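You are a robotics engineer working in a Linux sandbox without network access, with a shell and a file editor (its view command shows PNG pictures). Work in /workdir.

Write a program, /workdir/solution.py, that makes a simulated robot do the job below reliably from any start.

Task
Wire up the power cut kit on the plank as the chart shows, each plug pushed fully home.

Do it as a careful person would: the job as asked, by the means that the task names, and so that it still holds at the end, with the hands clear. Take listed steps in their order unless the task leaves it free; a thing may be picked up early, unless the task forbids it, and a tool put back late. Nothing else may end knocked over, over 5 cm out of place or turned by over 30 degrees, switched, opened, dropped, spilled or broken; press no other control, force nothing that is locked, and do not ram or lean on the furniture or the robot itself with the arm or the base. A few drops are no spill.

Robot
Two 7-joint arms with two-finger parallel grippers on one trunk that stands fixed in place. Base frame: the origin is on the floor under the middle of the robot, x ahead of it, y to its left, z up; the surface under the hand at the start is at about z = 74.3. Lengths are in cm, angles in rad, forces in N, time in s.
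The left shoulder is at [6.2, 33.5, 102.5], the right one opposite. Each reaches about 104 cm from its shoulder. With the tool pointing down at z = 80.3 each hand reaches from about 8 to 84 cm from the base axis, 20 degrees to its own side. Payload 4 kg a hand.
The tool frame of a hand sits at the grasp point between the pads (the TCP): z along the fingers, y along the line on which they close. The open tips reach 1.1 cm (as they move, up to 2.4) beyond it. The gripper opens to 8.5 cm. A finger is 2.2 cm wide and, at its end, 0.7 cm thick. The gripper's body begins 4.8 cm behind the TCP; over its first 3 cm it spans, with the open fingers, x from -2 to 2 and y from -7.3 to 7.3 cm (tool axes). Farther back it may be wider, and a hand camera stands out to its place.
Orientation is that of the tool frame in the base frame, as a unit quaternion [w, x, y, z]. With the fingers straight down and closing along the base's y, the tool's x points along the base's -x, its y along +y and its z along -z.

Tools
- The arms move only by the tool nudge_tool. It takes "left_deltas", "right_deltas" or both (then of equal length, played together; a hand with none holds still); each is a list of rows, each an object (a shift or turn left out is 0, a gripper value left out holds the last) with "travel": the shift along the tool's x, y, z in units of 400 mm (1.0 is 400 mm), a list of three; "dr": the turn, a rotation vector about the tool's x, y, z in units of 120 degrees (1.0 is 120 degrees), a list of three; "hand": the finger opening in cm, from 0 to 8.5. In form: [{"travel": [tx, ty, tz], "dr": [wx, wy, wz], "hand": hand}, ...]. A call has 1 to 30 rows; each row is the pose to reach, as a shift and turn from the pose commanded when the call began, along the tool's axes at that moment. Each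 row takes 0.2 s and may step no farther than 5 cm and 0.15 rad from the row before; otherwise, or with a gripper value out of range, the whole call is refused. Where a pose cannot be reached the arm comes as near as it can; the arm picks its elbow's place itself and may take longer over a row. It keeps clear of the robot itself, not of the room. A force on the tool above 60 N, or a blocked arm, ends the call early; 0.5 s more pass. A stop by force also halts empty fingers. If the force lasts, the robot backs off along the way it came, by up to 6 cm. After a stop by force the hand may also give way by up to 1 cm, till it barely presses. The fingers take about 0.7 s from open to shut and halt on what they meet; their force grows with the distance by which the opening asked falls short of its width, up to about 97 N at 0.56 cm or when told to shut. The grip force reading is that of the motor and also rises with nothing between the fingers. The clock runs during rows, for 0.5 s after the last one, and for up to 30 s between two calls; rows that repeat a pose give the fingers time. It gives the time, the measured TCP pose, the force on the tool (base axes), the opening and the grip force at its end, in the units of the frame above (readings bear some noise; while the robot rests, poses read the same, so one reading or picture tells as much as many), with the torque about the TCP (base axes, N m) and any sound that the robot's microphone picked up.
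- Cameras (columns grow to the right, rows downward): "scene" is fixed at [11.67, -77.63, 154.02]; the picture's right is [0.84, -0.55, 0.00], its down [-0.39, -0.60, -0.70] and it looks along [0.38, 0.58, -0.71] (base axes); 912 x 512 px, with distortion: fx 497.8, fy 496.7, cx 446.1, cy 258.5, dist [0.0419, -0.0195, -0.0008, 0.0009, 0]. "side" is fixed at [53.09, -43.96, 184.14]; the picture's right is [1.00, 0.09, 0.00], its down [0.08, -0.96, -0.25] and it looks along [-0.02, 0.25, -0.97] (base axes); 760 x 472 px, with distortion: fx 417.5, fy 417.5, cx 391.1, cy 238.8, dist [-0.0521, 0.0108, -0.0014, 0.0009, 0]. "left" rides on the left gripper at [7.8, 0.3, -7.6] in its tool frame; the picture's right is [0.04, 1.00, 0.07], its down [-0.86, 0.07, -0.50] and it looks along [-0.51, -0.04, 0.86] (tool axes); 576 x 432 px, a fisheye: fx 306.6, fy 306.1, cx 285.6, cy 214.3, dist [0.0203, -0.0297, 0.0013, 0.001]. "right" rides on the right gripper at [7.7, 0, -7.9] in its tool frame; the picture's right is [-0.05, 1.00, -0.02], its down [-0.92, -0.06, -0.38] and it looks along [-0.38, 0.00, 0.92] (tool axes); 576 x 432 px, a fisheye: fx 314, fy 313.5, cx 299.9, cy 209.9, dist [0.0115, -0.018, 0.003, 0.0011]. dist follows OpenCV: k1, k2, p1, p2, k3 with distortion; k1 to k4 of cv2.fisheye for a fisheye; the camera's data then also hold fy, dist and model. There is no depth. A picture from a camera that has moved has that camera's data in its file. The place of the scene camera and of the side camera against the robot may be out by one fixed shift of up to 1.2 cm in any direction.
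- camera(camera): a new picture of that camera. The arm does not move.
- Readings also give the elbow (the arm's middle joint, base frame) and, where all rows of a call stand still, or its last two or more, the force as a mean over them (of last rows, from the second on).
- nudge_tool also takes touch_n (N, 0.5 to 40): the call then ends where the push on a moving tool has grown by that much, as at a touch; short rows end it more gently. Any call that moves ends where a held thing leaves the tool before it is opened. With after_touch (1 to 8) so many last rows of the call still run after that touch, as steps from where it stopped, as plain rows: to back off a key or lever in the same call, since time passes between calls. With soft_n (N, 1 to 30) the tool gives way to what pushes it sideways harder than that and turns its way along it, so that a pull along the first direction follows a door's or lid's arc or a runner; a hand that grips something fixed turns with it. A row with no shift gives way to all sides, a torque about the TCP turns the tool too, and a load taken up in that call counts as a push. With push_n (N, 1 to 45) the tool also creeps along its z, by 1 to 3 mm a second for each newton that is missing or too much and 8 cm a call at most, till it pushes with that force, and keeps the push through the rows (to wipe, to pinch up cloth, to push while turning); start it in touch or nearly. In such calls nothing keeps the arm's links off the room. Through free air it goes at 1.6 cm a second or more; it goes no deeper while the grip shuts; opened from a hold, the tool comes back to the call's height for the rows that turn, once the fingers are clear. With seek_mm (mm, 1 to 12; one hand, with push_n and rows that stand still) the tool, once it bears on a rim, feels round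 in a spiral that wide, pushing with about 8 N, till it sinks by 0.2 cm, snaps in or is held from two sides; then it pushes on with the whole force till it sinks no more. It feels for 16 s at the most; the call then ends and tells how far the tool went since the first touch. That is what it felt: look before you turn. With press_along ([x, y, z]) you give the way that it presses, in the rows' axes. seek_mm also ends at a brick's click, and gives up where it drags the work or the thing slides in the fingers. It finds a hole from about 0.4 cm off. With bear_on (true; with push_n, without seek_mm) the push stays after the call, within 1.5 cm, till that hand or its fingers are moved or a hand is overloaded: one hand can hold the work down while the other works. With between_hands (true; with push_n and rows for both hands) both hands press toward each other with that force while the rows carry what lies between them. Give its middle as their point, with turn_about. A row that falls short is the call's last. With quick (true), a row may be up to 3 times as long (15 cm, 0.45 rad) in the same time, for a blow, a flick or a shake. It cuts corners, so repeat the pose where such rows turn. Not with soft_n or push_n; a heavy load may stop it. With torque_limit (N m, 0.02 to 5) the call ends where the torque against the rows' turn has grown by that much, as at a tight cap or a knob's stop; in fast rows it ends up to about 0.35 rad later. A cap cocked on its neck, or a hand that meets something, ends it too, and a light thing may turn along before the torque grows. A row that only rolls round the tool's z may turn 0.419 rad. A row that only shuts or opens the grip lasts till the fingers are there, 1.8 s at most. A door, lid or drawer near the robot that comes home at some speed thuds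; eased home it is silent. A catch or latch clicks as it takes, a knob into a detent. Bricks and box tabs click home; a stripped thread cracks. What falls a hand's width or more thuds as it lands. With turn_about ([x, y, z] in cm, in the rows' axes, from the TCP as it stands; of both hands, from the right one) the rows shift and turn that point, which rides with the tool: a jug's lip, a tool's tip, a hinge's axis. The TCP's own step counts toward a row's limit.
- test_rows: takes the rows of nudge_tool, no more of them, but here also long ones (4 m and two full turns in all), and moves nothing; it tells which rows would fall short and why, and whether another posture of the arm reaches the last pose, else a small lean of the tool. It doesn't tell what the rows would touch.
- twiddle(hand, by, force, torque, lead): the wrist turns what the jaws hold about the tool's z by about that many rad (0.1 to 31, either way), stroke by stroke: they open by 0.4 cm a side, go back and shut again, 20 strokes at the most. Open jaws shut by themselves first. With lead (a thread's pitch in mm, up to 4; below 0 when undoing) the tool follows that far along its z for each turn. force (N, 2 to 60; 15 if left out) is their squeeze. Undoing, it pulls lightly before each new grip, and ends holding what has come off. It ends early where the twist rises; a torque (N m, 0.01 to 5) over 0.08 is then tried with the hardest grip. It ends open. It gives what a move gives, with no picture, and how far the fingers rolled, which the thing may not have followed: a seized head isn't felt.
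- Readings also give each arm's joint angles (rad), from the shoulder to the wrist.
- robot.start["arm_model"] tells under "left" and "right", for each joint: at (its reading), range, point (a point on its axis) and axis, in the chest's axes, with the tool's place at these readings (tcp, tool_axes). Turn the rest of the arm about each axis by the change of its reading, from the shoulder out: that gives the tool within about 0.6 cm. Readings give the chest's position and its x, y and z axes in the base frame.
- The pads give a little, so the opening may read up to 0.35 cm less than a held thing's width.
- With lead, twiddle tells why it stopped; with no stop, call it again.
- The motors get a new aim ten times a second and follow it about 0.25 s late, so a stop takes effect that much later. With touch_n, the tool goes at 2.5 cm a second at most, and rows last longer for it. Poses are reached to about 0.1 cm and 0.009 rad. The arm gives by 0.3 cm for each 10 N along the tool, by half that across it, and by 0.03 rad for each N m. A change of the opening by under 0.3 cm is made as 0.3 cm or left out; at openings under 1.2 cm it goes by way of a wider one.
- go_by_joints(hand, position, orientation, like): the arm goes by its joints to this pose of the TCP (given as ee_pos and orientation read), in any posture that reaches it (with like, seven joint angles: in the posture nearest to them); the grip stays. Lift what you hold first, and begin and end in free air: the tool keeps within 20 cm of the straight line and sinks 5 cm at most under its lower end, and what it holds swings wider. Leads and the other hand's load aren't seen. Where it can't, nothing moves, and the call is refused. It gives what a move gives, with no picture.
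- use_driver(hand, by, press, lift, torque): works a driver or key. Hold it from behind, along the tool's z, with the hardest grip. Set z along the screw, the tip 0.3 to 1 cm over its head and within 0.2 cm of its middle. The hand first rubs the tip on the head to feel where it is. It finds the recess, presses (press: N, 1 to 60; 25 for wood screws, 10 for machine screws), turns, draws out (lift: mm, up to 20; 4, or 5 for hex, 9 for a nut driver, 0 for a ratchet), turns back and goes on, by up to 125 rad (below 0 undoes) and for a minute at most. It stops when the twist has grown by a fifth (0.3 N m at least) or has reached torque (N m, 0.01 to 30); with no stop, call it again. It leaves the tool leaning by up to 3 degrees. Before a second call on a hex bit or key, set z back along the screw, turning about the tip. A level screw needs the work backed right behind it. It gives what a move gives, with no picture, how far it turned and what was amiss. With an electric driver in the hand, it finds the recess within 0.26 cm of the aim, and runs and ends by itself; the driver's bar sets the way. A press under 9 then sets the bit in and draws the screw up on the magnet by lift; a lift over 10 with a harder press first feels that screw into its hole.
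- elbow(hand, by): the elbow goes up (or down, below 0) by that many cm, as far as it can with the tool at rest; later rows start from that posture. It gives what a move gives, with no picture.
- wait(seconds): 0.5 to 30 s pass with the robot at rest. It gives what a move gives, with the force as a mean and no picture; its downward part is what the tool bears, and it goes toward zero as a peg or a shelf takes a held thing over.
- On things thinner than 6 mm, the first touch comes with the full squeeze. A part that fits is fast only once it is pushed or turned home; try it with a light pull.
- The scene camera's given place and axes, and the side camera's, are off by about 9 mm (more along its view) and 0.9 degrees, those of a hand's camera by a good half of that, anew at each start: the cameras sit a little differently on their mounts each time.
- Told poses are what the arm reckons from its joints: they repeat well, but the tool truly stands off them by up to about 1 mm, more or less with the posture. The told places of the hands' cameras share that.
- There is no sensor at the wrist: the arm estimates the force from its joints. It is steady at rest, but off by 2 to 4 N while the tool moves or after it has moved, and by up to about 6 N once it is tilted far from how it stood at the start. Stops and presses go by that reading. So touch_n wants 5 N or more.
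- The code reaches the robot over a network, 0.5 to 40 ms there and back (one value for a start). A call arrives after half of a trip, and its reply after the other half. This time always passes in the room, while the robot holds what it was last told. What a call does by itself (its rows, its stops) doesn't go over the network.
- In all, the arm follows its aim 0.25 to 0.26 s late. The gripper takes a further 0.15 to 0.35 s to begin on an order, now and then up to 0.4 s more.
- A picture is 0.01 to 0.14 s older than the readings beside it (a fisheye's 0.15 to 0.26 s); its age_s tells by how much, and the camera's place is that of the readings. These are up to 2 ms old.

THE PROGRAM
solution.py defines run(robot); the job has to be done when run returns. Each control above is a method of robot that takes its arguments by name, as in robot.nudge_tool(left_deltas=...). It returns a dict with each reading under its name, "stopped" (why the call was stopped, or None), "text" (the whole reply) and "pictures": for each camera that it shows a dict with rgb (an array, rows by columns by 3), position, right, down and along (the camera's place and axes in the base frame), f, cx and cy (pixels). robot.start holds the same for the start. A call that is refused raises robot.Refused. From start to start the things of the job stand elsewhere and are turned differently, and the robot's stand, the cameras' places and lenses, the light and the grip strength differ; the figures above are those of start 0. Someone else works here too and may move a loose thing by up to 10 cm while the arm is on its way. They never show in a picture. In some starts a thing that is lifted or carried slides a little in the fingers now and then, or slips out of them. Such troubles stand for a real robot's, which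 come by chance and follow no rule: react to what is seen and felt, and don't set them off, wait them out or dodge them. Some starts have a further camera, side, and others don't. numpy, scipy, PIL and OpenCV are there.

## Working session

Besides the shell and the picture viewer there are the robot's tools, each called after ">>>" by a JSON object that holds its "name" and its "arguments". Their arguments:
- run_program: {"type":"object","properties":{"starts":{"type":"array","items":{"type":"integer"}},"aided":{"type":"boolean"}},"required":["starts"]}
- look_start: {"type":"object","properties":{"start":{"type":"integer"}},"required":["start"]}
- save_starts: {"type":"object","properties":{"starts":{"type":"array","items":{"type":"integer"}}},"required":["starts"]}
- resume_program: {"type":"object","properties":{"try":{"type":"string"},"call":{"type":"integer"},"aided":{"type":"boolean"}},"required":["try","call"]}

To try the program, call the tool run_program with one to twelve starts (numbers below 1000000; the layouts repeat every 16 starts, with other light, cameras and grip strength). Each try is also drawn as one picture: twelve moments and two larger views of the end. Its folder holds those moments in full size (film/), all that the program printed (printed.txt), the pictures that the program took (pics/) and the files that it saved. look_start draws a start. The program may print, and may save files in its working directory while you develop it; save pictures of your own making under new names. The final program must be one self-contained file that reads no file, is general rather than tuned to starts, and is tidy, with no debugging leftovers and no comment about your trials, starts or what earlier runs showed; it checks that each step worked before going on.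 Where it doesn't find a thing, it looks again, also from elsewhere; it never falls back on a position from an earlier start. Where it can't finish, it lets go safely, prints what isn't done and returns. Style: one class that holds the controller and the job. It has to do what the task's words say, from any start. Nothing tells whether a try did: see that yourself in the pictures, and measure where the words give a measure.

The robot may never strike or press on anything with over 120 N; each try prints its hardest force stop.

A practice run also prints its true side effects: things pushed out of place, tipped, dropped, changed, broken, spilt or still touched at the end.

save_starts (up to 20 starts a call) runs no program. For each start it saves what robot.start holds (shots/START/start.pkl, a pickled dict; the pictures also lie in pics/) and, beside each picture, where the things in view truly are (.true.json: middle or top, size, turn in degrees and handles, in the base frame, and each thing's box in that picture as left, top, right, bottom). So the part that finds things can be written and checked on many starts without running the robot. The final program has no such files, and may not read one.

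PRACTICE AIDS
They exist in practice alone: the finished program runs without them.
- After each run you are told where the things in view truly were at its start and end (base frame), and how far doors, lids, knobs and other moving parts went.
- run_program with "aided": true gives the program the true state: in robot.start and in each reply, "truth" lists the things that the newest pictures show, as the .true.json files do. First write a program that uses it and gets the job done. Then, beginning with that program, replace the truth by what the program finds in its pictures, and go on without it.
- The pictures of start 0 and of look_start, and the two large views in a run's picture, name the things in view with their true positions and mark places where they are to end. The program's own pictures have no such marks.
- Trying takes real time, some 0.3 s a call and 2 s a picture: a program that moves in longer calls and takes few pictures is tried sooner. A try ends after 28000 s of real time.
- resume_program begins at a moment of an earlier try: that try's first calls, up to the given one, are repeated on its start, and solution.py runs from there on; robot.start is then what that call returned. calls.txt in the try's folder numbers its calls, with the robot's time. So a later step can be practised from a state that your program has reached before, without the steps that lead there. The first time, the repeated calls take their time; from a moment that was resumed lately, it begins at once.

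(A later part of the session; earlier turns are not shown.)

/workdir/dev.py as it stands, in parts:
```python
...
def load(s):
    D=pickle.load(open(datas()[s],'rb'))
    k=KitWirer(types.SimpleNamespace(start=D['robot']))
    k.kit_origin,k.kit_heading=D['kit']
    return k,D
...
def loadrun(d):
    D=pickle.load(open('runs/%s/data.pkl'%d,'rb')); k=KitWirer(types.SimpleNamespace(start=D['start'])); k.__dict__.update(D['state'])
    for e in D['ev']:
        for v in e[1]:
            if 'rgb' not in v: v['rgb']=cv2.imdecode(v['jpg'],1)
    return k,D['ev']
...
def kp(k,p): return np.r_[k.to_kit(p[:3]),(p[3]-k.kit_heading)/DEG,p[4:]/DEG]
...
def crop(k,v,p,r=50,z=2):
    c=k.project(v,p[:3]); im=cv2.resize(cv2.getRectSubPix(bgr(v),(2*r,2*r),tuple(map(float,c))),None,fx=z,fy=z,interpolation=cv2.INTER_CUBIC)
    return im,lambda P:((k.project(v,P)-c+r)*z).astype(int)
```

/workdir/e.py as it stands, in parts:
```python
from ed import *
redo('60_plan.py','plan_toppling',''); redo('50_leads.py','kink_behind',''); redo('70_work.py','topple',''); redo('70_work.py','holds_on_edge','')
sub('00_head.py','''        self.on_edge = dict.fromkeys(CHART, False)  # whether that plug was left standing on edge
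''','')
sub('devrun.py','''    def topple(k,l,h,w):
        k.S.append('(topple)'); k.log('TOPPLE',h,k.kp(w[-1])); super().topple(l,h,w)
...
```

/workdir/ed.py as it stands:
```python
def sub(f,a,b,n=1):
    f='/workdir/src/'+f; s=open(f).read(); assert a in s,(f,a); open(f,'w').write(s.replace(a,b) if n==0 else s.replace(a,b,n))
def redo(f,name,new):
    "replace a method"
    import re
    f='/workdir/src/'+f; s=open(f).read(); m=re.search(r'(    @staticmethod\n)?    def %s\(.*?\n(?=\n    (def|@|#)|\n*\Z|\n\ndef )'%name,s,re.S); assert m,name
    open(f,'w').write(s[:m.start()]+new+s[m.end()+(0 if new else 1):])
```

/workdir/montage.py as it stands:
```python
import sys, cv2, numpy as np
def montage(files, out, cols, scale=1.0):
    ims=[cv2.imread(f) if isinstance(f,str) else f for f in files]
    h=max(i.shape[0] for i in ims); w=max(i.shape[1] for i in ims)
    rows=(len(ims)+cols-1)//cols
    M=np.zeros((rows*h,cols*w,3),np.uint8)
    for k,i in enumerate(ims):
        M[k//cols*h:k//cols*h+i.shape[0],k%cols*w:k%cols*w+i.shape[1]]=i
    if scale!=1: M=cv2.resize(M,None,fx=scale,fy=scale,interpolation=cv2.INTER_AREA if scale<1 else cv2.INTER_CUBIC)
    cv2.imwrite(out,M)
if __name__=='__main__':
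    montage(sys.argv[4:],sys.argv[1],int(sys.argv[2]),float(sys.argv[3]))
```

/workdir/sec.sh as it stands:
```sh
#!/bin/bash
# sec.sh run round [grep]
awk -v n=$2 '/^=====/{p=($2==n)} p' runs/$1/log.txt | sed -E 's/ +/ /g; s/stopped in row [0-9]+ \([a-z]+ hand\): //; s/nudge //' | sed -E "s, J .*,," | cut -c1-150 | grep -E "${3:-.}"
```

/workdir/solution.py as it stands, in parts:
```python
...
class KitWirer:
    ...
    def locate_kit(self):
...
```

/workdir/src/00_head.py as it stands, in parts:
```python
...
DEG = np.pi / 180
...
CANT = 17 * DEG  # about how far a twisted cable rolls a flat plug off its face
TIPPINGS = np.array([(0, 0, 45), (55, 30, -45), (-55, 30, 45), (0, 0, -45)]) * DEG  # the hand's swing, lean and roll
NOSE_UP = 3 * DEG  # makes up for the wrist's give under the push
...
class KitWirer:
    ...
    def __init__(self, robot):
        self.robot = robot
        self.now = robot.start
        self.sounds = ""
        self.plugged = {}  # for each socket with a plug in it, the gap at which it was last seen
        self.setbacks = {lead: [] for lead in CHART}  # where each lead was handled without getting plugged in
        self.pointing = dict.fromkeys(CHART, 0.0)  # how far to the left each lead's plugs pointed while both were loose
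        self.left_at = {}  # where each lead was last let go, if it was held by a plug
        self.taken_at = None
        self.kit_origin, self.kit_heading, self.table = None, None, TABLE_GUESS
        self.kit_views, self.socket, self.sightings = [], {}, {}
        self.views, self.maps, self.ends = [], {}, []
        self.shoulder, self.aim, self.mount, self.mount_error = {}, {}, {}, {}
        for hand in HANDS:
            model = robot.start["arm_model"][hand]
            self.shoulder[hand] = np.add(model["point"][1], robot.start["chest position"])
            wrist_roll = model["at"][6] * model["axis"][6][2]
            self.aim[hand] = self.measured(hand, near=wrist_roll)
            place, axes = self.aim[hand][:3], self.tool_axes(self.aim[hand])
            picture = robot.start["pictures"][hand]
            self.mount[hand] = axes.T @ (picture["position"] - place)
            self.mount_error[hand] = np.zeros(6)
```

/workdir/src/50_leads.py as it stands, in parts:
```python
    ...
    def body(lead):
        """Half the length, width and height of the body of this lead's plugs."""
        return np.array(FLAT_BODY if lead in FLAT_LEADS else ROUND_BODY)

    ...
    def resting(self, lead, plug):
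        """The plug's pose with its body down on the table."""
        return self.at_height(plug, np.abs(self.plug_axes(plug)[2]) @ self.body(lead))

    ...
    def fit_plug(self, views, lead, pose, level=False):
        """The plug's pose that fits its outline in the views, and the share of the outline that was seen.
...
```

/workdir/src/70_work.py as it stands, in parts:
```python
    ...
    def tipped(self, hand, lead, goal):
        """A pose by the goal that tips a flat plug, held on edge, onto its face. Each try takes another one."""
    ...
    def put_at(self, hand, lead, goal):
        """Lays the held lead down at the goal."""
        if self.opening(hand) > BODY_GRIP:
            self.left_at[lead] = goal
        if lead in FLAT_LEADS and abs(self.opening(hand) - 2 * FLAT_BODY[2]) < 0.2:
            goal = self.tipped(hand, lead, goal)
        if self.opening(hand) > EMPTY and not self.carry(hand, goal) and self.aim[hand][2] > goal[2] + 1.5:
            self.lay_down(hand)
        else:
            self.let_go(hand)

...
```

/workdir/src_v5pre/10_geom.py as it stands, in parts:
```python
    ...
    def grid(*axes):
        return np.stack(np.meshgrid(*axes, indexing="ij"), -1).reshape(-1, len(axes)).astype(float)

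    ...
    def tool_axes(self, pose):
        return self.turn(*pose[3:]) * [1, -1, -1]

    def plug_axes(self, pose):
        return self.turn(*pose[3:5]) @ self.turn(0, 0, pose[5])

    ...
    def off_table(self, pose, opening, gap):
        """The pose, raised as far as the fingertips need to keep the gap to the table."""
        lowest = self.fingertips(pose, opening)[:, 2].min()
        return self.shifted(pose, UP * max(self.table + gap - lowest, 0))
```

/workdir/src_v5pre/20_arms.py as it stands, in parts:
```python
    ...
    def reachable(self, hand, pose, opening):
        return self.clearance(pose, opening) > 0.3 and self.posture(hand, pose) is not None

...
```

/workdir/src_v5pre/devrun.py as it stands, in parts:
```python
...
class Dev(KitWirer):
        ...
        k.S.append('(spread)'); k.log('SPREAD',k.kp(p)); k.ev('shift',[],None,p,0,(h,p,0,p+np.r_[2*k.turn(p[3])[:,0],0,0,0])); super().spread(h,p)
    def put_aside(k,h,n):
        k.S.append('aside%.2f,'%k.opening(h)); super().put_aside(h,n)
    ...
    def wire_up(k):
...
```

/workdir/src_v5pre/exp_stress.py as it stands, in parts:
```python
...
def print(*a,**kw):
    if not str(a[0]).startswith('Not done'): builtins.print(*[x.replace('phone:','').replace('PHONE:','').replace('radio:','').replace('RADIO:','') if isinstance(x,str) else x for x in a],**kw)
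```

>>> {"name": "resume_program", "arguments": {"try": "040_start0", "call": 172}}

```text
start 0: the program ran to its end; ended at 972 s after 293 calls; force stops 0; side effects: none; picture: runs/049_start0/film.png
truly, at the start (base frame, cm): red lead middle [59.0, 4.6, 74.6]; red plug middle [58.2, -6.4, 74.9], turned -161.0 degrees; red plug middle [60.3, -8.2, 74.9], turned -178.0 degrees; black lead middle [53.1, 20.3, 74.6]; black plug middle [43.0, 12.8, 74.8], turned 119.0 degrees; black plug middle [54.5, 12.3, 74.8], turned 163.0 degrees; yellow lead middle [43.9, -7.4, 74.6]; yellow plug middle [47.3, 3.5, 74.8], turned -25.0 degrees; yellow plug middle [47.4, -0.3, 74.8], turned -13.0 degrees; green lead middle [52.8, -50.4, 74.6]; green plug middle [42.1, -54.4, 74.9], turned 125.0 degrees; green plug middle [46.1, -60.6, 74.9], turned 123.0 degrees; blue lead middle [43.9, -18.3, 74.6]; blue plug middle [48.3, -6.3, 74.9], turned -31.0 degrees; blue plug middle [53.9, -10.2, 74.9], turned -73.0 degrees
truly, at the end (base frame, cm): red lead middle [59.2, 4.6, 74.6]; red plug middle [58.2, -6.6, 74.9], turned -166.0 degrees; red plug middle [60.3, -8.2, 74.9], turned -178.0 degrees; black lead middle [55.3, -3.9, 76.0]; black plug middle [52.5, -16.2, 75.2], turned 178.0 degrees; black plug middle [52.4, 7.1, 74.8], turned 8.0 degrees; yellow lead middle [52.6, -1.7, 76.2]; yellow plug middle [64.0, -12.5, 79.0], turned -99.0 degrees; yellow plug middle [51.7, 12.2, 75.3], turned 115.0 degrees; green lead middle [52.8, -50.4, 74.6]; green plug middle [42.1, -54.4, 74.9], turned 125.0 degrees; green plug middle [46.1, -60.6, 74.9], turned 123.0 degrees; blue lead middle [50.7, -33.0, 76.0]; blue plug middle [57.9, -52.1, 79.0],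 turned -99.0 degrees; blue plug middle [53.1, -10.4, 74.9], turned 173.0 degrees
Not done: the red lead is not home in the socket solar panel.
Not done: the black lead is not home in the socket radio.
Not done: the red lead is not home in the socket PANEL.
Not done: the black lead is not home in the socket RADIO.
Not done: the green lead is not home in the socket LAMP 1.
Not done: the blue lead is not home in the socket LAMP 2.
Not done: the yellow lead is not home in the socket phone dock.
Not done: the green lead is not home in the socket green lamp.
 phone:(edge)[STOP in row 3 (left hand): the held thing left the tool; the commanded pose i]carryX(the held thing), phone:(edge)take0.0/0.0, phone:(edge) phone:(edge)take0.0/0.0, RADIO:(brink) bluel:01. 568
```

```bash
cd /workdir && for r in 0 1 2 3; do ./sec.sh 049_start0 $r | grep -vE "8\.5[0-9]? [0-9.]+ *$" ; done; cat sv.py
```

```text
===== 0 phone dock 1.03 [-12.3 14.6 0.49 75. 0. 0. ]
FIT 3 [-12.29 14.57 0.86 76.86 -1.48 90. ] true None
SHIFT ('left', array([-12.97, 11.65, 2.35, 76.86, 0. , 0. ]), 1.6, array([-18. , 15. , 2.65, 68.75, 0. , 0. ]))
 l [-13.01 11.63 6.32 76.75 -0.19 0.13] [-0.1 -0.7 0.4] 1.64 556.7
 l [-12.96 11.62 3.82 76.75 -0.19 0.13] [-0.4 -0.4 -0.3] 1.64 559.5
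 l [-12.91 11.62 2.38 76.75 -0.16 -0.03] [-1. -0.1 1. ] 1.64 561.1
 l [-12.92 11.62 2.38 76.75 -0.16 -0.03] [-1.6 -0.7 0.4] 0.59 562.4
TAKE 0.03 0.59
 l [-12.89 11.56 7.09 76.75 -0.22 -0.13] [-1.1 1.3 -0.6] 0.0 564.6 the held thing left the tool; the commanded pose is now the
 l [-12.92 11.59 7.06 76.75 -0.16 -0.03] [-0.8 0.7 -1.4] 1.61 565.8
 l [-12.88 11.63 12.1 76.75 -0.22 -0.13] [-1.5 0.1 0.3] 1.61 568.3
 l [-12.91 11.58 15.96 76.75 -0.22 -0.13] [ 0.1 0.8 -0.7] 3.01 570.4
===== 1 phone dock 1.03 [-12.9 14.45 0.49 82.5 0. 0. ]
FIT 3 [-12.84 14.41 0.84 80.65 -1.25 90. ] true None
SHIFT ('right', array([-13.57, 10.48, 2.35, 76.07, 0. , 0. ]), 1.6, array([-19. , 13. , 2.65, 68.75, 0. , 0. ]))
 r [-13.54 10.46 6.32 76.08 -0.1 0.06] [-1.2 -0.8 0.1] 1.61 607.2
 r [-13.58 10.5 3.81 76.02 -0.19 0.13] [0.9 0. 0.5] 1.64 610.0
 r [-13.62 10.53 2.37 76.08 -0.1 0.06] [ 0.1 -0.5 1.4] 1.61 611.5
 r [-13.62 10.52 2.37 76.08 -0.1 0.06] [ 0. -1. 0.3] 0.03 613.0
TAKE 0.02 0.03
 r [-19.05 13.05 2.62 68.93 -0.16 -0.04] [ 0.2 -1.5 1.4] 0.03 622.1
 r [-19.05 13.06 2.63 68.51 -0.1 0.06] [ 0.4 -1.4 1.7] 1.64 623.3
 r [-19.06 13.02 7.63 68.51 -0.1 0.06] [ 2.2 -0.3 0.2] 1.64 626.0
 r [-19.04 13.04 15.99 68.51 -0.1 0.06] [ 1.7 0.4 -0.5] 3.04 629.9
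 r [-18.34 -11.97 27.01 -0.09 8.75 -0.01] [ 0.3 1.3 -0.3] 8.49 632.8
 r [-18.27 -35.87 26.92 0.03 8.85 0.1 ] [ 2.1 -0.6 -0.2] 8.49 636.6
 r [-23.25 -37.91 33.9 8.54 0.11 0.11] [ 1. -0.2 -1. ] 8.49 639.5
===== 2 phone dock 1.07 [-18.45 16.85 0.49 97.5 0. 0. ]
 r [-23.33 10.34 11.28 97.2 12.16 -27.55] [ 2.2 1.2 -0.8] 8.49 656.8
 r [-23.28 -38.03 33.9 8.54 0.11 0. ] [ 0.6 -1. -0.5] 8.49 660.3
 r [-23.42 10.41 11.18 97.46 12.11 -27.59] [ 0.8 -1.7 0.3] 8.49 663.7
 r [-17.79 11.11 11.19 97.54 11.85 -0.04] [0.9 0.8 1.7] 8.49 667.5
 r [-23.37 -37.95 33.94 8.54 0.34 0.12] [1.6 0.7 0.3] 8.49 671.2
 go_by r [-23.2 -37.94 34.05 8.77 -0.11 -0. ] [ 1.8 -0.1 0.4] 8.49 675.8
 r [-17.76 11.12 11.18 97.61 12.1 -0.12] [ 1.5 -1.9 0.1] 8.49 679.3
 r [-12.2 11.84 11.29 97.63 12.01 27.68] [ 0.5 -1.4 1.8] 8.49 682.2
FIT 3 [-18.45 16.49 0.86 98.72 -1.37 90. ] true None
SHIFT ('left', array([-18.45, 16.49, 2.5 , 98.72, 0. , 0. ]), np.float64(1.8800000000000001), array([-19. , 22. , 2.8 , 68.75, 0. , 0. ]))
 r [-23.33 -37.95 34.1 8.65 0.11 -0.11] [-0.2 1.3 -0.1] 8.49 688.2
 l [-18.42 16.42 6.49 98.61 0. -0.16] [-1.2 -0.7 -1.9] 1.83 692.2
 l [-18.51 16.41 4.01 98.61 0.16 0. ] [ 0.5 -0.4 -1.4] 1.83 695.0
 l [-18.45 16.43 2.54 98.61 0. -0.16] [ 0.8 -0.3 0.2] 1.83 696.5
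 l [-18.46 16.43 2.53 98.61 0. -0.16] [ 0.8 -0.3 -0.2] 0.96 697.9
TAKE 0.03 0.96
 l [-19.62 20.62 3.27 13.95 30.21 44.87] [ 1.2 -1.3 0.7] 0.96 707.0
 l [-19.62 20.62 3.28 13.95 30.21 44.87] [ 1.1 -0.9 0.6] 2.01 708.1
 l [-21.01 17.81 6.73 13.95 30.21 44.87] [ 1. 0. -0.5] 2.01 710.9
 l [-20.99 17.83 16.04 13.77 30.13 44.8 ] [-0.7 -1. -1.1] 3.01 715.1
 r [-18.31 -11.92 27.03 0.14 8.74 0.08] [1.9 0.3 0.7] 8.49 727.2
 r [-18.34 -35.77 27.12 -0.2 8.85 0.12] [ 0.5 -0.1 1.5] 8.49 731.0
===== 3 phone dock 1.17 [-18.3 23.15 0.49 45. 0. 0. ]
 r [-26.44 23.12 11.22 45.16 11.71 -27.9 ] [-0.1 0.5 -1.3] 8.49 738.7
 r [-22.43 19.09 11.19 45.07 12.13 -0.23] [-0.2 -0.5 1.4] 8.49 741.8
 r [-18.37 15.07 11.24 45.15 12.26 27.77] [ 1. -0.2 1.3] 8.49 744.8
 r [-23.35 -38.01 33.91 8.77 0.11 -0. ] [0.7 1.6 0.1] 8.49 748.3
 go_by r [-23.21 -37.96 34.03 8.54 0.11 0.11] [ 0. -0.3 -0.7] 8.49 752.8
 r [-18.46 15.1 11.32 45.04 12.04 27.57] [1.6 0.5 1.4] 8.49 756.1
FIT 3 [-18.21 23.07 0.95 43.56 0.02 90. ] true None
SHIFT ('left', array([-20.27, 19.03, 2.35, 107.73, 0. , 0. ]), 1.6, array([-18. , 14. , 2.65, 68.75, 0. , 0. ]))
 r [-23.2 -37.95 34.06 9. 0.11 -0. ] [ 1. -0.5 0.2] 8.49 761.9
 l [-20.23 18.88 6.36 107.85 0.03 0.32] [-1.1 -0.3 -1.2] 1.55 765.4
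 l [-20.27 19.04 3.82 107.78 -0.14 0.34] [-0.1 -0.1 0.8] 1.55 768.1
 l [-20.29 19.07 2.39 107.78 -0.06 0.25] [-0.4 -1. -0.6] 1.55 769.7
 l [-20.3 19.07 2.39 107.78 -0.06 0.25] [-0.3 -0.9 -0.9] 0.0 771.0
TAKE 0.04 0.0
 l [-20.3 19.07 2.39 107.78 -0.06 0.25] [-0.3 -0.8 -1. ] 1.61 772.2
 l [-20.28 18.95 7.32 107.78 -0.06 0.25] [ 0.1 0.5 -0.7] 1.61 775.5
 l [-20.31 19.03 15.9 107.78 -0.06 0.25] [-0.6 0.3 -1.7] 3.01 779.5
 r [-18.24 -11.92 27.02 0.02 8.86 -0.01] [ 1.4 -1. -1.1] 8.49 792.2
 r [-18.22 -35.95 27.02 0.03 8.85 0.1 ] [ 1.6 1.2 -0.3] 8.49 795.5
from dev import *
import sys
ims=[]
for a in sys.argv[1:]:
    d,ns,*u=a.split(':'); ns=list(map(int,ns.split(','))); k,ev=loadrun(d); n=-1; U=(float(u[0])+30,float(u[0])-30) if u else (60,-60); c=.16
    px=lambda p:(int((U[0]-k.to_kit(p[:3])[1])/c),int((6-k.to_kit(p[:3])[0])/c))
    for e in ev:
        if e[0]=='survey':
            n+=1
            if n in ns: im=ortho(k,e[1],c,U); im=(255*(im/255.)**.75).astype(np.uint8); cv2.putText(im,'%s/%d'%(d[9:],n),(2,255),0,.5,(0,255,255),1); ims.append(im)
        if e[0]=='shift' and n in ns and e[5]: cv2.arrowedLine(im,px(e[5][1]),px(e[5][3]),(255,255,255),1)
        if e[0]=='close' and n in ns: cv2.circle(im,px(e[3]),16,(255,255,255),1)
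montage(ims,'v/a.png',4 if u else 2)
```

```bash
cd /workdir && python3 sv.py 049_start0:0,1,2,3,4:10 && cat dev.py
```

```text
import pickle, glob, numpy as np, cv2, types, os
from montage import montage
np.set_printoptions(precision=2,suppress=True,linewidth=200)
src=''.join(open(f).read() for f in sorted(glob.glob('src/[0-9]*.py')))
open('/tmp/sol_dev.py','w').write(src)
exec(compile(src,'/tmp/sol_dev.py','exec'))
def datas():
    return {int(d.split('start')[1].split('/')[0]):d for d in sorted(glob.glob('runs/00[78]_start*/data.pkl'))}
def load(s):
    D=pickle.load(open(datas()[s],'rb'))
    k=KitWirer(types.SimpleNamespace(start=D['robot']))
    k.kit_origin,k.kit_heading=D['kit']
    return k,D
def bgr(v): return np.ascontiguousarray(v['rgb'][...,::-1])
SLACK=.1
ALL=(0,17,2,19,4,21,6,23,8,25,10,27,12,29,14,31)
def loadfit(s):
    k,D=load(s); f='/tmp/fit%d.pkl'%s
    if not os.path.exists(f):
        k.fit_sockets(D['cal']); k.table=np.median([t['foot_top_z'][0] for t in D['truth'] if t['name'].endswith('plug')]); k.kit_origin[2]=k.table
        pickle.dump({a:getattr(k,a) for a in ('scale','kit_heading','table','kit_origin','mount_error','socket') if hasattr(k,a)},open(f,'wb'))
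    k.__dict__.update(pickle.load(open(f,'rb')))
    c=lambda v:k.corrected(v,k.mount_error[v['camera']])
    D['survey']=[c(v) for v in D['survey']]; D['cal']=[c(v) for v in D['cal']]; D['close']=[(t,[c(v) for v in vs]) for t,vs in D['close']]
    return k,D
def loadrun(d):
    D=pickle.load(open('runs/%s/data.pkl'%d,'rb')); k=KitWirer(types.SimpleNamespace(start=D['start'])); k.__dict__.update(D['state'])
    for e in D['ev']:
        for v in e[1]:
            if 'rgb' not in v: v['rgb']=cv2.imdecode(v['jpg'],1)
    return k,D['ev']
def runs(*n): return [os.path.basename(os.path.dirname(f)) for a in n for f in sorted(glob.glob('runs/%03d_*/data.pkl'%a))]
def near(v,p,lead):
    T=[t for t in v['truth'] if t['name'].startswith(lead)]
    if not T: return None
    t=min(T,key=lambda t:np.linalg.norm(np.array(t['centre'])-p[:3])); return np.r_[t['centre'],(t['yaw']+90)*DEG,(t['tilt']-90)*DEG,0]
def kp(k,p): return np.r_[k.to_kit(p[:3]),(p[3]-k.kit_heading)/DEG,p[4:]/DEG]
def ortho(k,V,c=.14,U=(62,-62)):
    x=np.arange(6,-36,-c); u=np.arange(U[0],U[1],-c)
    P=k.to_base(np.stack(np.broadcast_arrays(x[:,None],u[None],.5),-1)); best=np.zeros(P.shape[:2]); out=np.zeros(P.shape,np.uint8)
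    for v in V:
        im=k.sample(v,bgr(v),P); d=1/np.linalg.norm(P-v['place'],axis=2)*k.sample(v,(~k.hand_mask(v)).astype(np.float32),P)
        out[d>best]=im[d>best]; best=np.maximum(best,d)
    return out
def crop(k,v,p,r=50,z=2):
    c=k.project(v,p[:3]); im=cv2.resize(cv2.getRectSubPix(bgr(v),(2*r,2*r),tuple(map(float,c))),None,fx=z,fy=z,interpolation=cv2.INTER_CUBIC)
    return im,lambda P:((k.project(v,P)-c+r)*z).astype(int)
```

View /workdir/v/a.png

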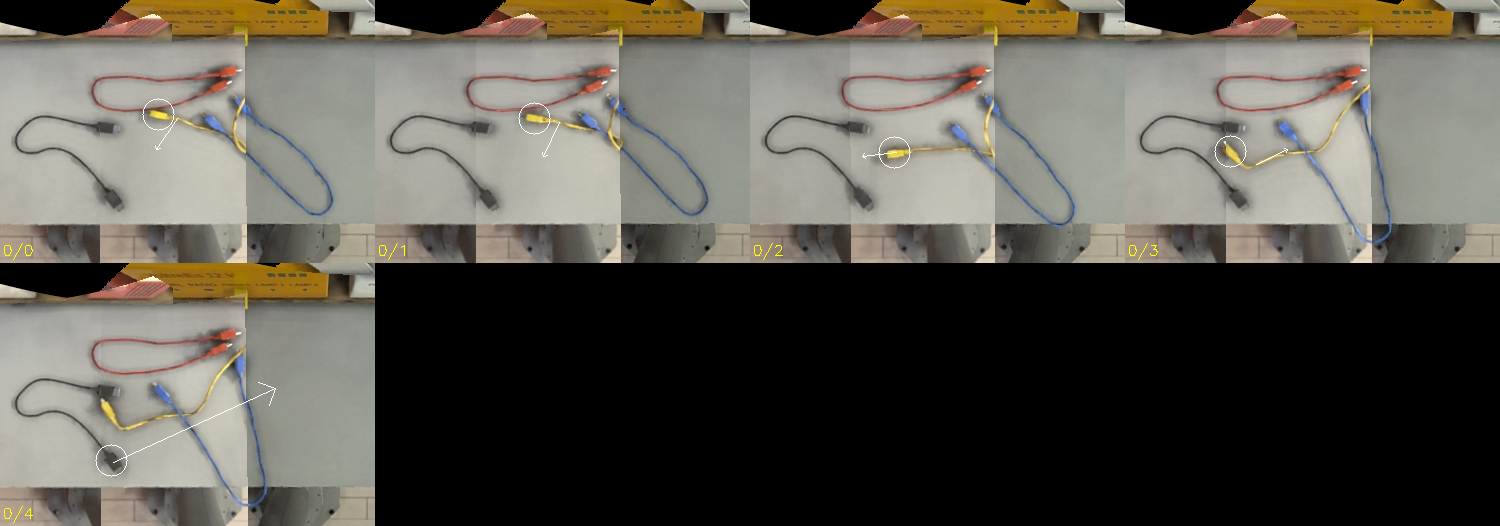

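```bash
cd /workdir && cat > e5.py <<'EOF'
from ed import *
sub('00_head.py','''TIPPINGS = np.array([(0, 0, 45), (55, 30, -45), (-55, 30, 45), (0, 0, -45)]) * DEG  # the hand's swing, lean and roll''',
'''TIPPINGS = ((55, 30, -45), (-55, 30, 45), (0, 0, -45), (0, 0, 45))  # degrees of swing, lean and roll for one on edge''')
sub('00_head.py','''        self.taken_at = None
''','''        self.tippings = list(TIPPINGS)  # the one that was used longest ago first
        self.taken_at = None
''')
redo('70_work.py','tipped','''    def tipped(self, hand, goal):
        """A pose by the goal that tips a flat plug, held on edge, onto its face. Each try takes another one."""
        fingers = goal[:3] + 1.8 * self.tool_axes(goal)[:, 2]
        may_lean = np.cos(goal[3] - self.kit_heading) > 0
        for index, (swing, lean, roll) in enumerate(np.radians(self.tippings)):
            pose = np.r_[fingers[:2], self.table - 3, goal[3] + swing, lean, roll]
            pose[:3] -= 1.8 * self.tool_axes(pose)[:, 2]
            pose = self.off_table(pose, 2, 0.2 if lean else 1.0)
            if (may_lean or not lean) and self.reachable(hand, pose, 3):
                self.tippings.append(self.tippings.pop(index))
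                return pose
        return goal
''')
sub('70_work.py','self.tipped(hand, lead, goal)','self.tipped(hand, goal)')
sub('devrun.py','''    def put_aside(k,h,n):''','''    def tipped(k,h,g):
        r=super().tipped(h,g); k.S.append('tip%s,'%('X' if r is g else TIPPINGS.index(k.tippings[-1]))); return r
    def put_aside(k,h,n):''')
EOF
python3 e5.py; grep -n "=====" runs/046_start54/log.txt | head -12; ./sec.sh 046_start54 5 | tail -12; ./sec.sh 046_start54 6 | head -8;  python3 sv.py 046_start54:5,6,7,8,9,10,11,12:12; head -3 runs/046_start54/calls.txt
```

```text
35:===== 0 blue lamp 1.29 [ -4.8 -10.6   0.6 150.    0.    0. ]
63:===== 1 phone dock 1.29 [-10.95   6.2    0.49  15.     0.     0.  ]
102:===== 2 PHONES 1.3 [-15.3    1.25   0.49 120.     0.     0.  ]
136:===== 3 solar panel 1.16 [ -13.8   21.5    0.6 -127.5    0.     0. ]
175:===== 4 PANEL 1.28 [-14.85  19.25   0.6  -67.5    0.     0.  ]
215:===== 5 RADIO 1.16 [ -24.6    18.65    0.49 -112.5     0.      0.  ]
255:===== 6 radio 1.17 [-21.15  10.7    0.49 150.     0.     0.  ]
279:===== 7 radio 1.03 [-19.05  16.25   0.49  90.     0.     0.  ]
304:===== 8 radio 1.11 [-20.55  13.25   0.49  97.5    0.     0.  ]
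330:===== 9 radio 1.2 [-19.65  11.3    0.49 105.     0.     0.  ]
358:===== 10 radio 1.19 [-18.75   9.95   0.49 112.5    0.     0.  ]
378:===== 11 radio 1.07 [-18.6   16.55   0.49  75.     0.     0.  ]
 go_by l [-33.19 39.3 34.16 -0.78 0.23 0.23] [2.1 0.7 0.1] 8.48 684.4 refused: it found no way there; nothing moved
 l [-11.24 25.2 41.9 -0.58 59.75 0.08] [-0.3 0.6 0.8] 8.48 687.1
 go_by l [-11.22 25.13 41.99 -1.15 60.16 0.02] [1.7 1.5 0.2] 8.48 692.8
 l [-33.05 39.51 34.05 -1.01 0.11 0. ] [-0.2 2.1 -0.2] 8.48 695.1
 l [ -8. 7.28 13.68 -0.25 11.61 -15.31] [ 1.4 -0.6 1.5] 8.48 697.8
 l [-7.98 2.36 13.93 0.05 12.28 15.15] [ 1.1 -0.9 0.5] 8.48 700.5
SEAT RADIO 0.25 None
 l [-18.58 12.28 26.85 0.14 8.83 -0.08] [-0.6 1.9 -0.1] 8.48 703.7
 l [-18.53 36.25 26.85 0.15 8.72 0.04] [0.4 1.8 0.2] 8.48 706.9
 l [-33.03 39.45 34.03 -0.89 0.11 -0.23] [-0.7 1.3 1.6] 8.48 710.0
 r [-18.65 -11.92 27.23 -0.08 8.83 0.05] [ 1.1 -1.6 -0.9] 8.51 712.8
 r [-18.73 -35.99 27.37 -0.08 8.83 0.05] [ 0.2 1.1 -0.4] 8.51 716.0
===== 6 radio 1.17 [-21.15 10.7 0.49 150. 0. 0. ]
 r [-34.32 -55.46 34.05 -1.01 0.34 0. ] [ 2.8 -0.3 -0.8] 8.51 720.7
 l [-18.93 2.59 10.93 149.96 12.15 -27.93] [1.5 1. 1.4] 8.48 727.0
 l [ -27.13 10.94 10.95 -360.21 11.82 -0.07] [ 1.3 0.2 -0.6] 8.48 734.4
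 l [-13.35 12.28 11.12 150.02 12.05 27.96] [-0.7 2.6 1.3] 8.48 741.1
 l [-33.11 39.49 33.98 -0.78 0.11 -0. ] [2.1 0.1 0.4] 8.48 746.2
 go_by l [-33.02 39.5 33.91 -0.78 0. -0. ] [ 1.3 2.1 -0.3] 8.48 749.5
 l [-13.32 12.33 11.21 150. 12.14 27.63] [-0.6 2.8 2. ] 8.48 754.4
1 7.1 s go_by_joints
2 13.6 s go_by_joints
3 18.1 s nudge_tool
```

View /workdir/v/a.png

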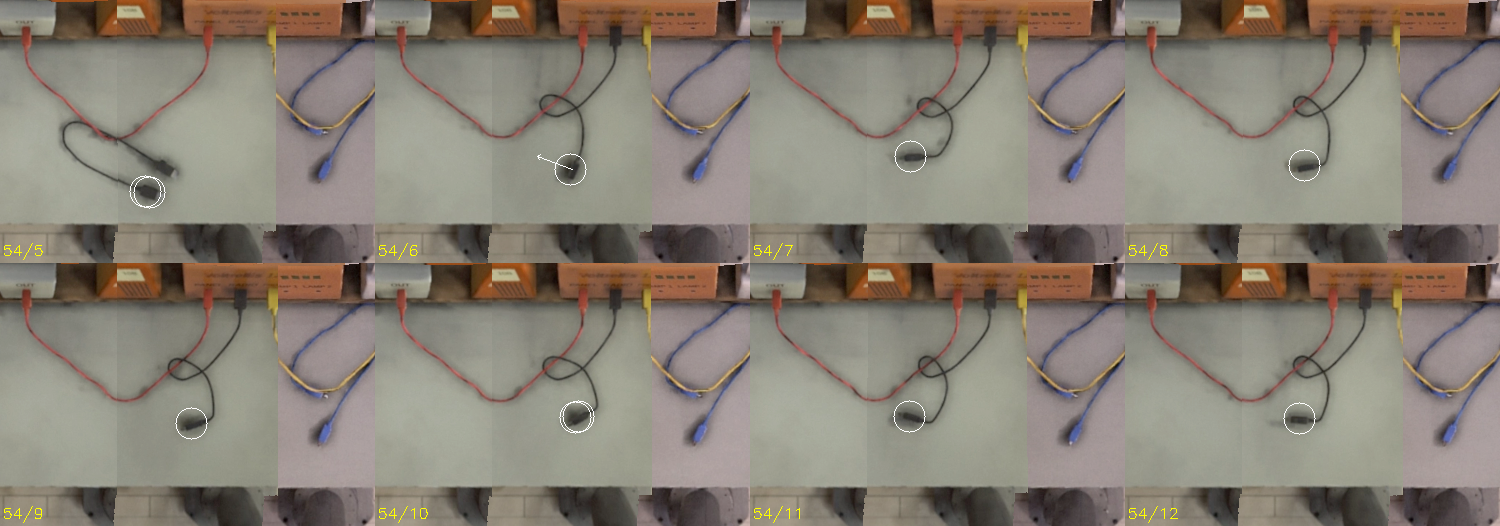

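```bash
cd /workdir && awk '$2>715 && $2<722' runs/046_start54/calls.txt; sed -i "s/^ROUNDS=45; DONE=.*/ROUNDS=45; DONE=['blue lamp','phone dock','PHONES','solar panel','PANEL','RADIO','LAMP 1','LAMP 2','green lamp']; NRES=8/" src/devrun.py; cat src/[0-9]*.py src/devrun.py > solution.py && python3 -c "import solution" && awk 'length>120 {print FILENAME": "FNR}' src/[0-9]*.py
```

```text
368 716.0 s nudge_tool
369 717.2 s wait
370 717.2 s camera
371 720.7 s nudge_tool
```

>>> {"name": "resume_program", "arguments": {"try": "046_start54", "call": 371}}

```text
start 54: the program ran to its end; ended at 1059 s after 179 calls; force stops 0; side effects: none; picture: runs/050_start54/film.png
truly, at the start (base frame, cm): red lead middle [52.4, 38.5, 75.1]; red plug middle [54.7, 25.4, 75.4], turned -154.0 degrees; red plug middle [55.1, 29.7, 75.4], turned -127.0 degrees; black lead middle [46.8, 37.3, 75.2]; black plug middle [44.7, 27.9, 75.2], turned -171.0 degrees; black plug middle [48.9, 27.0, 75.2], turned 176.0 degrees; yellow lead middle [48.2, 12.3, 75.0]; yellow plug middle [53.9, 19.9, 75.2], turned -9.0 degrees; yellow plug middle [58.2, 14.6, 75.2], turned -72.0 degrees; green lead middle [54.7, -21.1, 75.1]; green plug middle [57.7, -32.6, 75.4], turned -169.0 degrees; green plug middle [56.0, -31.9, 75.4], turned -176.0 degrees; blue lead middle [63.8, -15.0, 75.0]; blue plug middle [53.9, -5.6, 75.4], turned 28.0 degrees; blue plug middle [64.8, -2.0, 75.4], turned 60.0 degrees
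truly, at the end (base frame, cm): red lead middle [58.7, 31.1, 76.9]; red plug middle [68.1, 17.7, 79.5], turned -89.0 degrees; red plug middle [67.6, 46.0, 79.5], turned 164.0 degrees; black lead middle [58.4, 18.3, 77.0]; black plug middle [68.1, 13.1, 79.4], turned -89.0 degrees; black plug middle [48.3, 18.7, 75.6], turned 81.0 degrees; yellow lead middle [60.0, -1.2, 77.9]; yellow plug middle [68.2, 8.6, 79.6], turned -89.0 degrees; yellow plug middle [68.6, -10.9, 79.5], turned -90.0 degrees; green lead middle [54.7, -21.1, 75.1]; green plug middle [57.7, -32.6, 75.4], turned -169.0 degrees; green plug middle [56.0, -31.9, 75.4], turned -176.0 degrees; blue lead middle [61.6, -4.4, 75.0]; blue plug middle [48.4, -1.6, 75.4], turned 65.0 degrees; blue plug middle [55.0, 0.0, 75.4], turned 161.0 degrees
The kit and its sockets were not found.
Not done: the red lead is not home in the socket solar panel.
Not done: the black lead is not home in the socket radio.
Not done: the red lead is not home in the socket PANEL.
Not done: the black lead is not home in the socket RADIO.
Not done: the yellow lead is not home in the socket PHONES.
Not done: the green lead is not home in the socket LAMP 1.
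Not done: the blue lead is not home in the socket LAMP 2.
Not done: the yellow lead is not home in the socket phone dock.
Not done: the green lead is not home in the socket green lamp.
Not done: the blue lead is not home in the socket blue lamp.
 264
```

```bash
cd /workdir && cat > mkres.py <<'EOF'
# mkres.py RUN 'done,list' NRES : dev build for resume_program with the kit state of that run
import sys,pickle,glob,numpy as np
run,done,n=sys.argv[1],sys.argv[2].split(','),int(sys.argv[3])
S=pickle.load(open('runs/%s/data.pkl'%run,'rb'))['state']
s=''.join(open(f).read() for f in sorted(glob.glob('src/[0-9]*.py')))+open('src/devrun.py').read()
s+='''
DONE=%r; NRES=%d
def _locate(k):
    k.__dict__.update(pickle.loads(%r)); return True
Dev.locate_kit=_locate
def _run(k):
    k.locate_kit(); k.wire_up()
Dev.run=_run
'''%(done,n,pickle.dumps(S))
open('solution.py','w').write(s)
EOF
python3 mkres.py 046_start54 'blue lamp,phone dock,PHONES,solar panel,PANEL,RADIO,LAMP 1,LAMP 2,green lamp' 8 && python3 -c "import solution"
```

```text
(no output)
```

>>> {"name": "resume_program", "arguments": {"try": "046_start54", "call": 371}}

```text
start 54: the program ran to its end; ended at 1136 s after 254 calls; force stops 0; side effects: none; picture: runs/051_start54/film.png
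truly, at the start (base frame, cm): red lead middle [52.4, 38.5, 75.1]; red plug middle [54.7, 25.4, 75.4], turned -154.0 degrees; red plug middle [55.1, 29.7, 75.4], turned -127.0 degrees; black lead middle [46.8, 37.3, 75.2]; black plug middle [44.7, 27.9, 75.2], turned -171.0 degrees; black plug middle [48.9, 27.0, 75.2], turned 176.0 degrees; yellow lead middle [48.2, 12.3, 75.0]; yellow plug middle [53.9, 19.9, 75.2], turned -9.0 degrees; yellow plug middle [58.2, 14.6, 75.2], turned -72.0 degrees; green lead middle [54.7, -21.1, 75.1]; green plug middle [57.7, -32.6, 75.4], turned -169.0 degrees; green plug middle [56.0, -31.9, 75.4], turned -176.0 degrees; blue lead middle [63.8, -15.0, 75.0]; blue plug middle [53.9, -5.6, 75.4], turned 28.0 degrees; blue plug middle [64.8, -2.0, 75.4], turned 60.0 degrees
truly, at the end (base frame, cm): red lead middle [58.8, 31.0, 76.7]; red plug middle [68.1, 17.7, 79.5], turned -89.0 degrees; red plug middle [67.6, 46.0, 79.5], turned 160.0 degrees; black lead middle [59.0, 21.5, 76.6]; black plug middle [68.1, 13.1, 79.5], turned -90.0 degrees; black plug middle [60.5, 30.5, 75.7], turned 81.0 degrees; yellow lead middle [60.0, -1.2, 77.9]; yellow plug middle [68.2, 8.6, 79.6], turned -89.0 degrees; yellow plug middle [68.6, -10.9, 79.5], turned -90.0 degrees; green lead middle [54.7, -21.1, 75.1]; green plug middle [57.7, -32.6, 75.4], turned -169.0 degrees; green plug middle [56.0, -31.9, 75.4], turned -176.0 degrees; blue lead middle [61.6, -4.4, 75.0]; blue plug middle [48.4, -1.6, 75.4], turned 65.0 degrees; blue plug middle [55.0, 0.0, 75.4], turned 161.0 degrees; wiring chart middle [97.3, 11.8, 93.9], turned -91.0 degrees
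 radio:(edge)tip2, radio:aside1.01,tip1, radio:aside1.01,tip2, radio:nofit,(-)take0.1/0.0, radio:nofit,noplan, radio:nofit,noplan, radio:nofit,(-)take0.1/0.0, radio:nofit,(-)take0.1/0.0, 483
```

```bash
cd /workdir && for r in 0 1 2 3 4; do ./sec.sh 051_start54 $r | grep -vE " 8\.[45][0-9]? [0-9.]+ *(refused.*)?$" ; done; python3 sv.py 051_start54:0,1,2,3,4,5,6,7:12
```

```text
===== 0 radio 1.18 [-20.85 10.85 0.49 150. 0. 0. ]
FIT 3 [-20.98 10.6 0.83 156.47 0.18 90. ] true None
SHIFT ('left', array([-20.98, 10.6 , 2.5 , -23.53, 0. , 0. ]), np.float64(1.8800000000000001), array([ -20. , 17. , 2.8 , -111.25, 0. , 0. ]))
 l [-20.99 10.6 6.48 -23.62 0.16 -0.2 ] [-0.1 0.8 -2.3] 1.85 771.1
 l [-20.94 10.64 3.94 -23.49 0.16 -0.2 ] [1. 1.3 3.3] 1.85 773.9
 l [-20.94 10.6 2.45 -23.49 0.16 -0.2 ] [0.3 0.6 2.5] 1.85 775.4
 l [-20.94 10.6 2.46 -23.49 0.16 -0.2 ] [-0.1 0.5 1.6] 1.01 776.7
TAKE -0.04 1.01
 l [ -18.79 16.58 3.8 -111.01 -0.14 -44.93] [-0.4 0.5 1.7] 1.01 785.5
 l [ -18.79 16.57 3.9 -111.01 -0.14 -44.93] [0.2 0.9 1.2] 2.04 786.6
 l [ -16.19 15.56 7.74 -111.01 -0.14 -44.93] [-0.9 1.8 0.5] 2.04 789.1
 l [ -16.05 15.52 11.48 -110.83 -0.26 -44.17] [0.1 0.1 0.9] 3.05 791.1 SHORT
 l [-16.18 15.46 7.75 -65.3 -0.27 -45.06] [-0.3 2.6 2.5] 4.03 792.9
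 l [-16.2 15.52 16.05 -65.4 -0.29 -44.94] [-0.7 1.5 2. ] 4.03 796.7
===== 1 radio 1.2 [-22.8 14.15 0.49 120. 0. 0. ]
FIT 3 [-22.85 13.95 0.85 126.57 -0. -0. ] true None
 l [-22.05 12.9 6.96 126.48 30.24 0.08] [-2. 0.6 0.3] 2.72 829.3
FIT 4 [-22.92 13.84 0.78 125.35 0.28 90. ] true None
 l [-22.23 12.82 4.31 125.57 30.22 0.06] [0.3 0.8 0.4] 2.72 832.5
 l [-22.18 12.8 2.87 125.57 30.22 0.06] [0.1 0.6 2.1] 2.72 834.0
 l [-22.18 12.8 2.87 125.57 30.22 0.06] [0.1 0.6 2. ] 1.01 835.3
TAKE -0.0 1.01
 l [-21.28 18.53 3.2 13.8 29.9 45.09] [ 1.5 -0.5 -0.7] 1.01 844.3
 l [-21.35 18.62 3.21 13.8 29.9 45.09] [ 0.5 -1. 0.8] 2.04 845.4
 l [-22.66 15.66 6.69 13.75 29.86 44.99] [ 0.7 -0.1 -1.7] 2.04 847.9
 l [-22.65 15.71 15.97 13.75 29.86 44.99] [-0.9 -0.6 -1. ] 3.05 852.1
===== 2 radio 1.05 [-21. 20.75 0.49 52.5 0. 0. ]
FIT 3 [-20.89 20.9 0.49 53.8 -0. -0.03] true None
 l [-21.7 19.83 6.76 53.65 30.19 0.1 ] [0.6 2.6 0.3] 2.69 882.5
FIT 4 [-20.9 20.91 0.49 53.56 -0. 0.01] true None
 l [-21.68 19.86 4.19 53.76 30.08 0.12] [1.1 0.3 0.1] 2.69 885.6
 l [-21.66 19.85 2.72 53.76 30.08 0.12] [1. 1. 1.2] 2.69 887.1
 l [-21.67 19.85 2.71 53.76 30.08 0.12] [0.9 1. 1.2] 1.01 888.4
TAKE -0.01 1.01
 l [-12.48 21.47 3.91 53.3 0.12 -44.98] [0.8 0.8 3.4] 1.01 899.2
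 l [-12.48 21.47 3.91 53.3 0.12 -44.98] [0.7 0.9 2.7] 2.04 900.1
 l [-14.78 23.19 7.7 53.3 0.12 -44.98] [ 2.1 -0.6 0.7] 2.04 902.6
 l [-14.82 23.16 16.01 53.24 0.25 -45.03] [3.7 0.7 0.8] 3.05 906.4
===== 3 radio 1.0 [-12. 20.9 0.49 15. 0. 0. ]
FIT 3 None true None
SHIFT ('left', array([-16.45, 16.74, 2.35, 83.75, 0. , 0. ]), 1.6, array([-11. , 18. , 2.65, 68.75, 0. , 0. ]))
 l [-16.5 16.75 6.33 83.68 -0.16 -0.01] [2.6 1.9 1.5] 1.57 952.5
 l [-16.49 16.8 3.82 83.59 0. -0. ] [0.8 2.3 1.1] 1.57 955.1
 l [-16.47 16.71 2.45 83.68 -0.16 -0.01] [-1.5 0.7 5. ] 1.57 956.6
 l [-16.44 16.72 2.42 83.68 0. -0. ] [0.1 1.1 4.1] 0.0 957.8
TAKE 0.07 0.0
 l [-16.42 16.71 2.43 83.68 0.01 -0.16] [2.5 1.7 4.5] 1.6 958.9
 l [-16.42 16.69 7.38 83.68 0.01 -0.16] [ 1.6 0.8 -0.3] 1.6 961.4
 l [-16.43 16.72 15.98 83.68 0.01 -0.16] [0.2 1.6 1.9] 3.0 965.3
===== 4 radio 0.93 [ -12.15 12.8 0.49 -135. 0. 0. ]
FIT 3 None true None
SHIFT None
```

View /workdir/v/a.png

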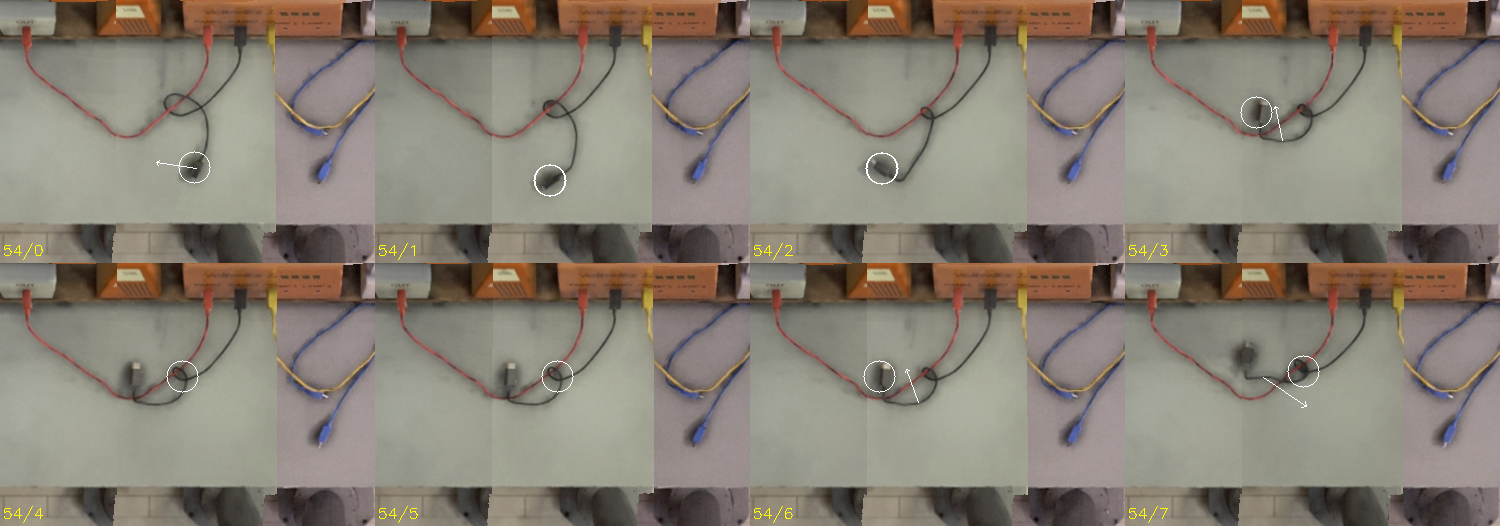

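```bash
cd /workdir && cat > t31.py <<'EOF'
from dev import *
k,ev=loadrun('051_start54'); n=-1; ims=[]
for e in ev:
    if e[0]=='survey': n+=1
    if e[0]=='close' and len(e[1])==3 and n in (1,2,3,6):
        V,lead,g,p=e[1:]
        F=[k.fit_plug(V,lead,k.resting(lead,np.r_[g[:4],pt*DEG,r*DEG])) for r in (-60,-30,0,30,60,90) for pt in (0,20)]
        F.sort(key=lambda f:-f[1])
        print(n,[ (kp(k,f[0]).round(1).tolist(),round(f[1],2)) for f in F[:4]])
        for v in V:
            im,px=crop(k,v,g,45,3)
            b=F[0][0]; C=b[:3]+(k.grid(*[[-1,1]]*3)*k.body(lead))@k.plug_axes(b).T
            im=(255*(im/255.)**.6).astype(np.uint8)
            for c in px(C): cv2.circle(im,tuple(map(int,c)),1,(0,255,0),-1)
            ims.append(im)
montage(ims,'v/a.png',6)
EOF
python3 t31.py
```

```text
1 [([-22.7, 14.0, 1.1, 126.0, 3.7, 68.6], np.float64(0.67)), ([-22.7, 14.0, 1.1, 126.1, 3.0, 68.2], np.float64(0.66)), ([-22.9, 13.8, 0.8, 123.7, 1.0, -85.8], np.float64(0.65)), ([-22.9, 13.9, 0.8, 124.1, 1.1, -89.0], np.float64(0.64))]
2 [([-21.0, 20.8, 0.9, 52.2, -2.6, -61.5], np.float64(0.8)), ([-21.0, 20.9, 0.9, 52.8, -2.1, -56.6], np.float64(0.79)), ([-21.0, 20.9, 0.9, 52.7, -2.4, -56.7], np.float64(0.79)), ([-21.0, 20.8, 0.9, 52.3, -3.9, -60.1], np.float64(0.77))]
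3 [([-11.9, 20.6, 1.3, -5.2, 4.6, 116.3], np.float64(0.49)), ([-12.0, 20.7, 1.3, -6.2, -3.1, -66.8], np.float64(0.49)), ([-12.2, 20.9, 2.1, -9.1, 3.5, 49.5], np.float64(0.45)), ([-12.1, 20.8, 1.3, -8.7, -0.4, -62.4], np.float64(0.44))]
6 [([-12.4, 21.3, 2.2, -4.0, 3.3, 53.1], np.float64(0.47)), ([-12.4, 21.3, 2.2, -3.5, 4.8, 52.5], np.float64(0.47)), ([-12.4, 21.3, 2.2, -3.7, 3.3, 52.0], np.float64(0.46)), ([-12.2, 21.1, 1.4, -2.3, 4.0, -69.5], np.float64(0.46))]
```

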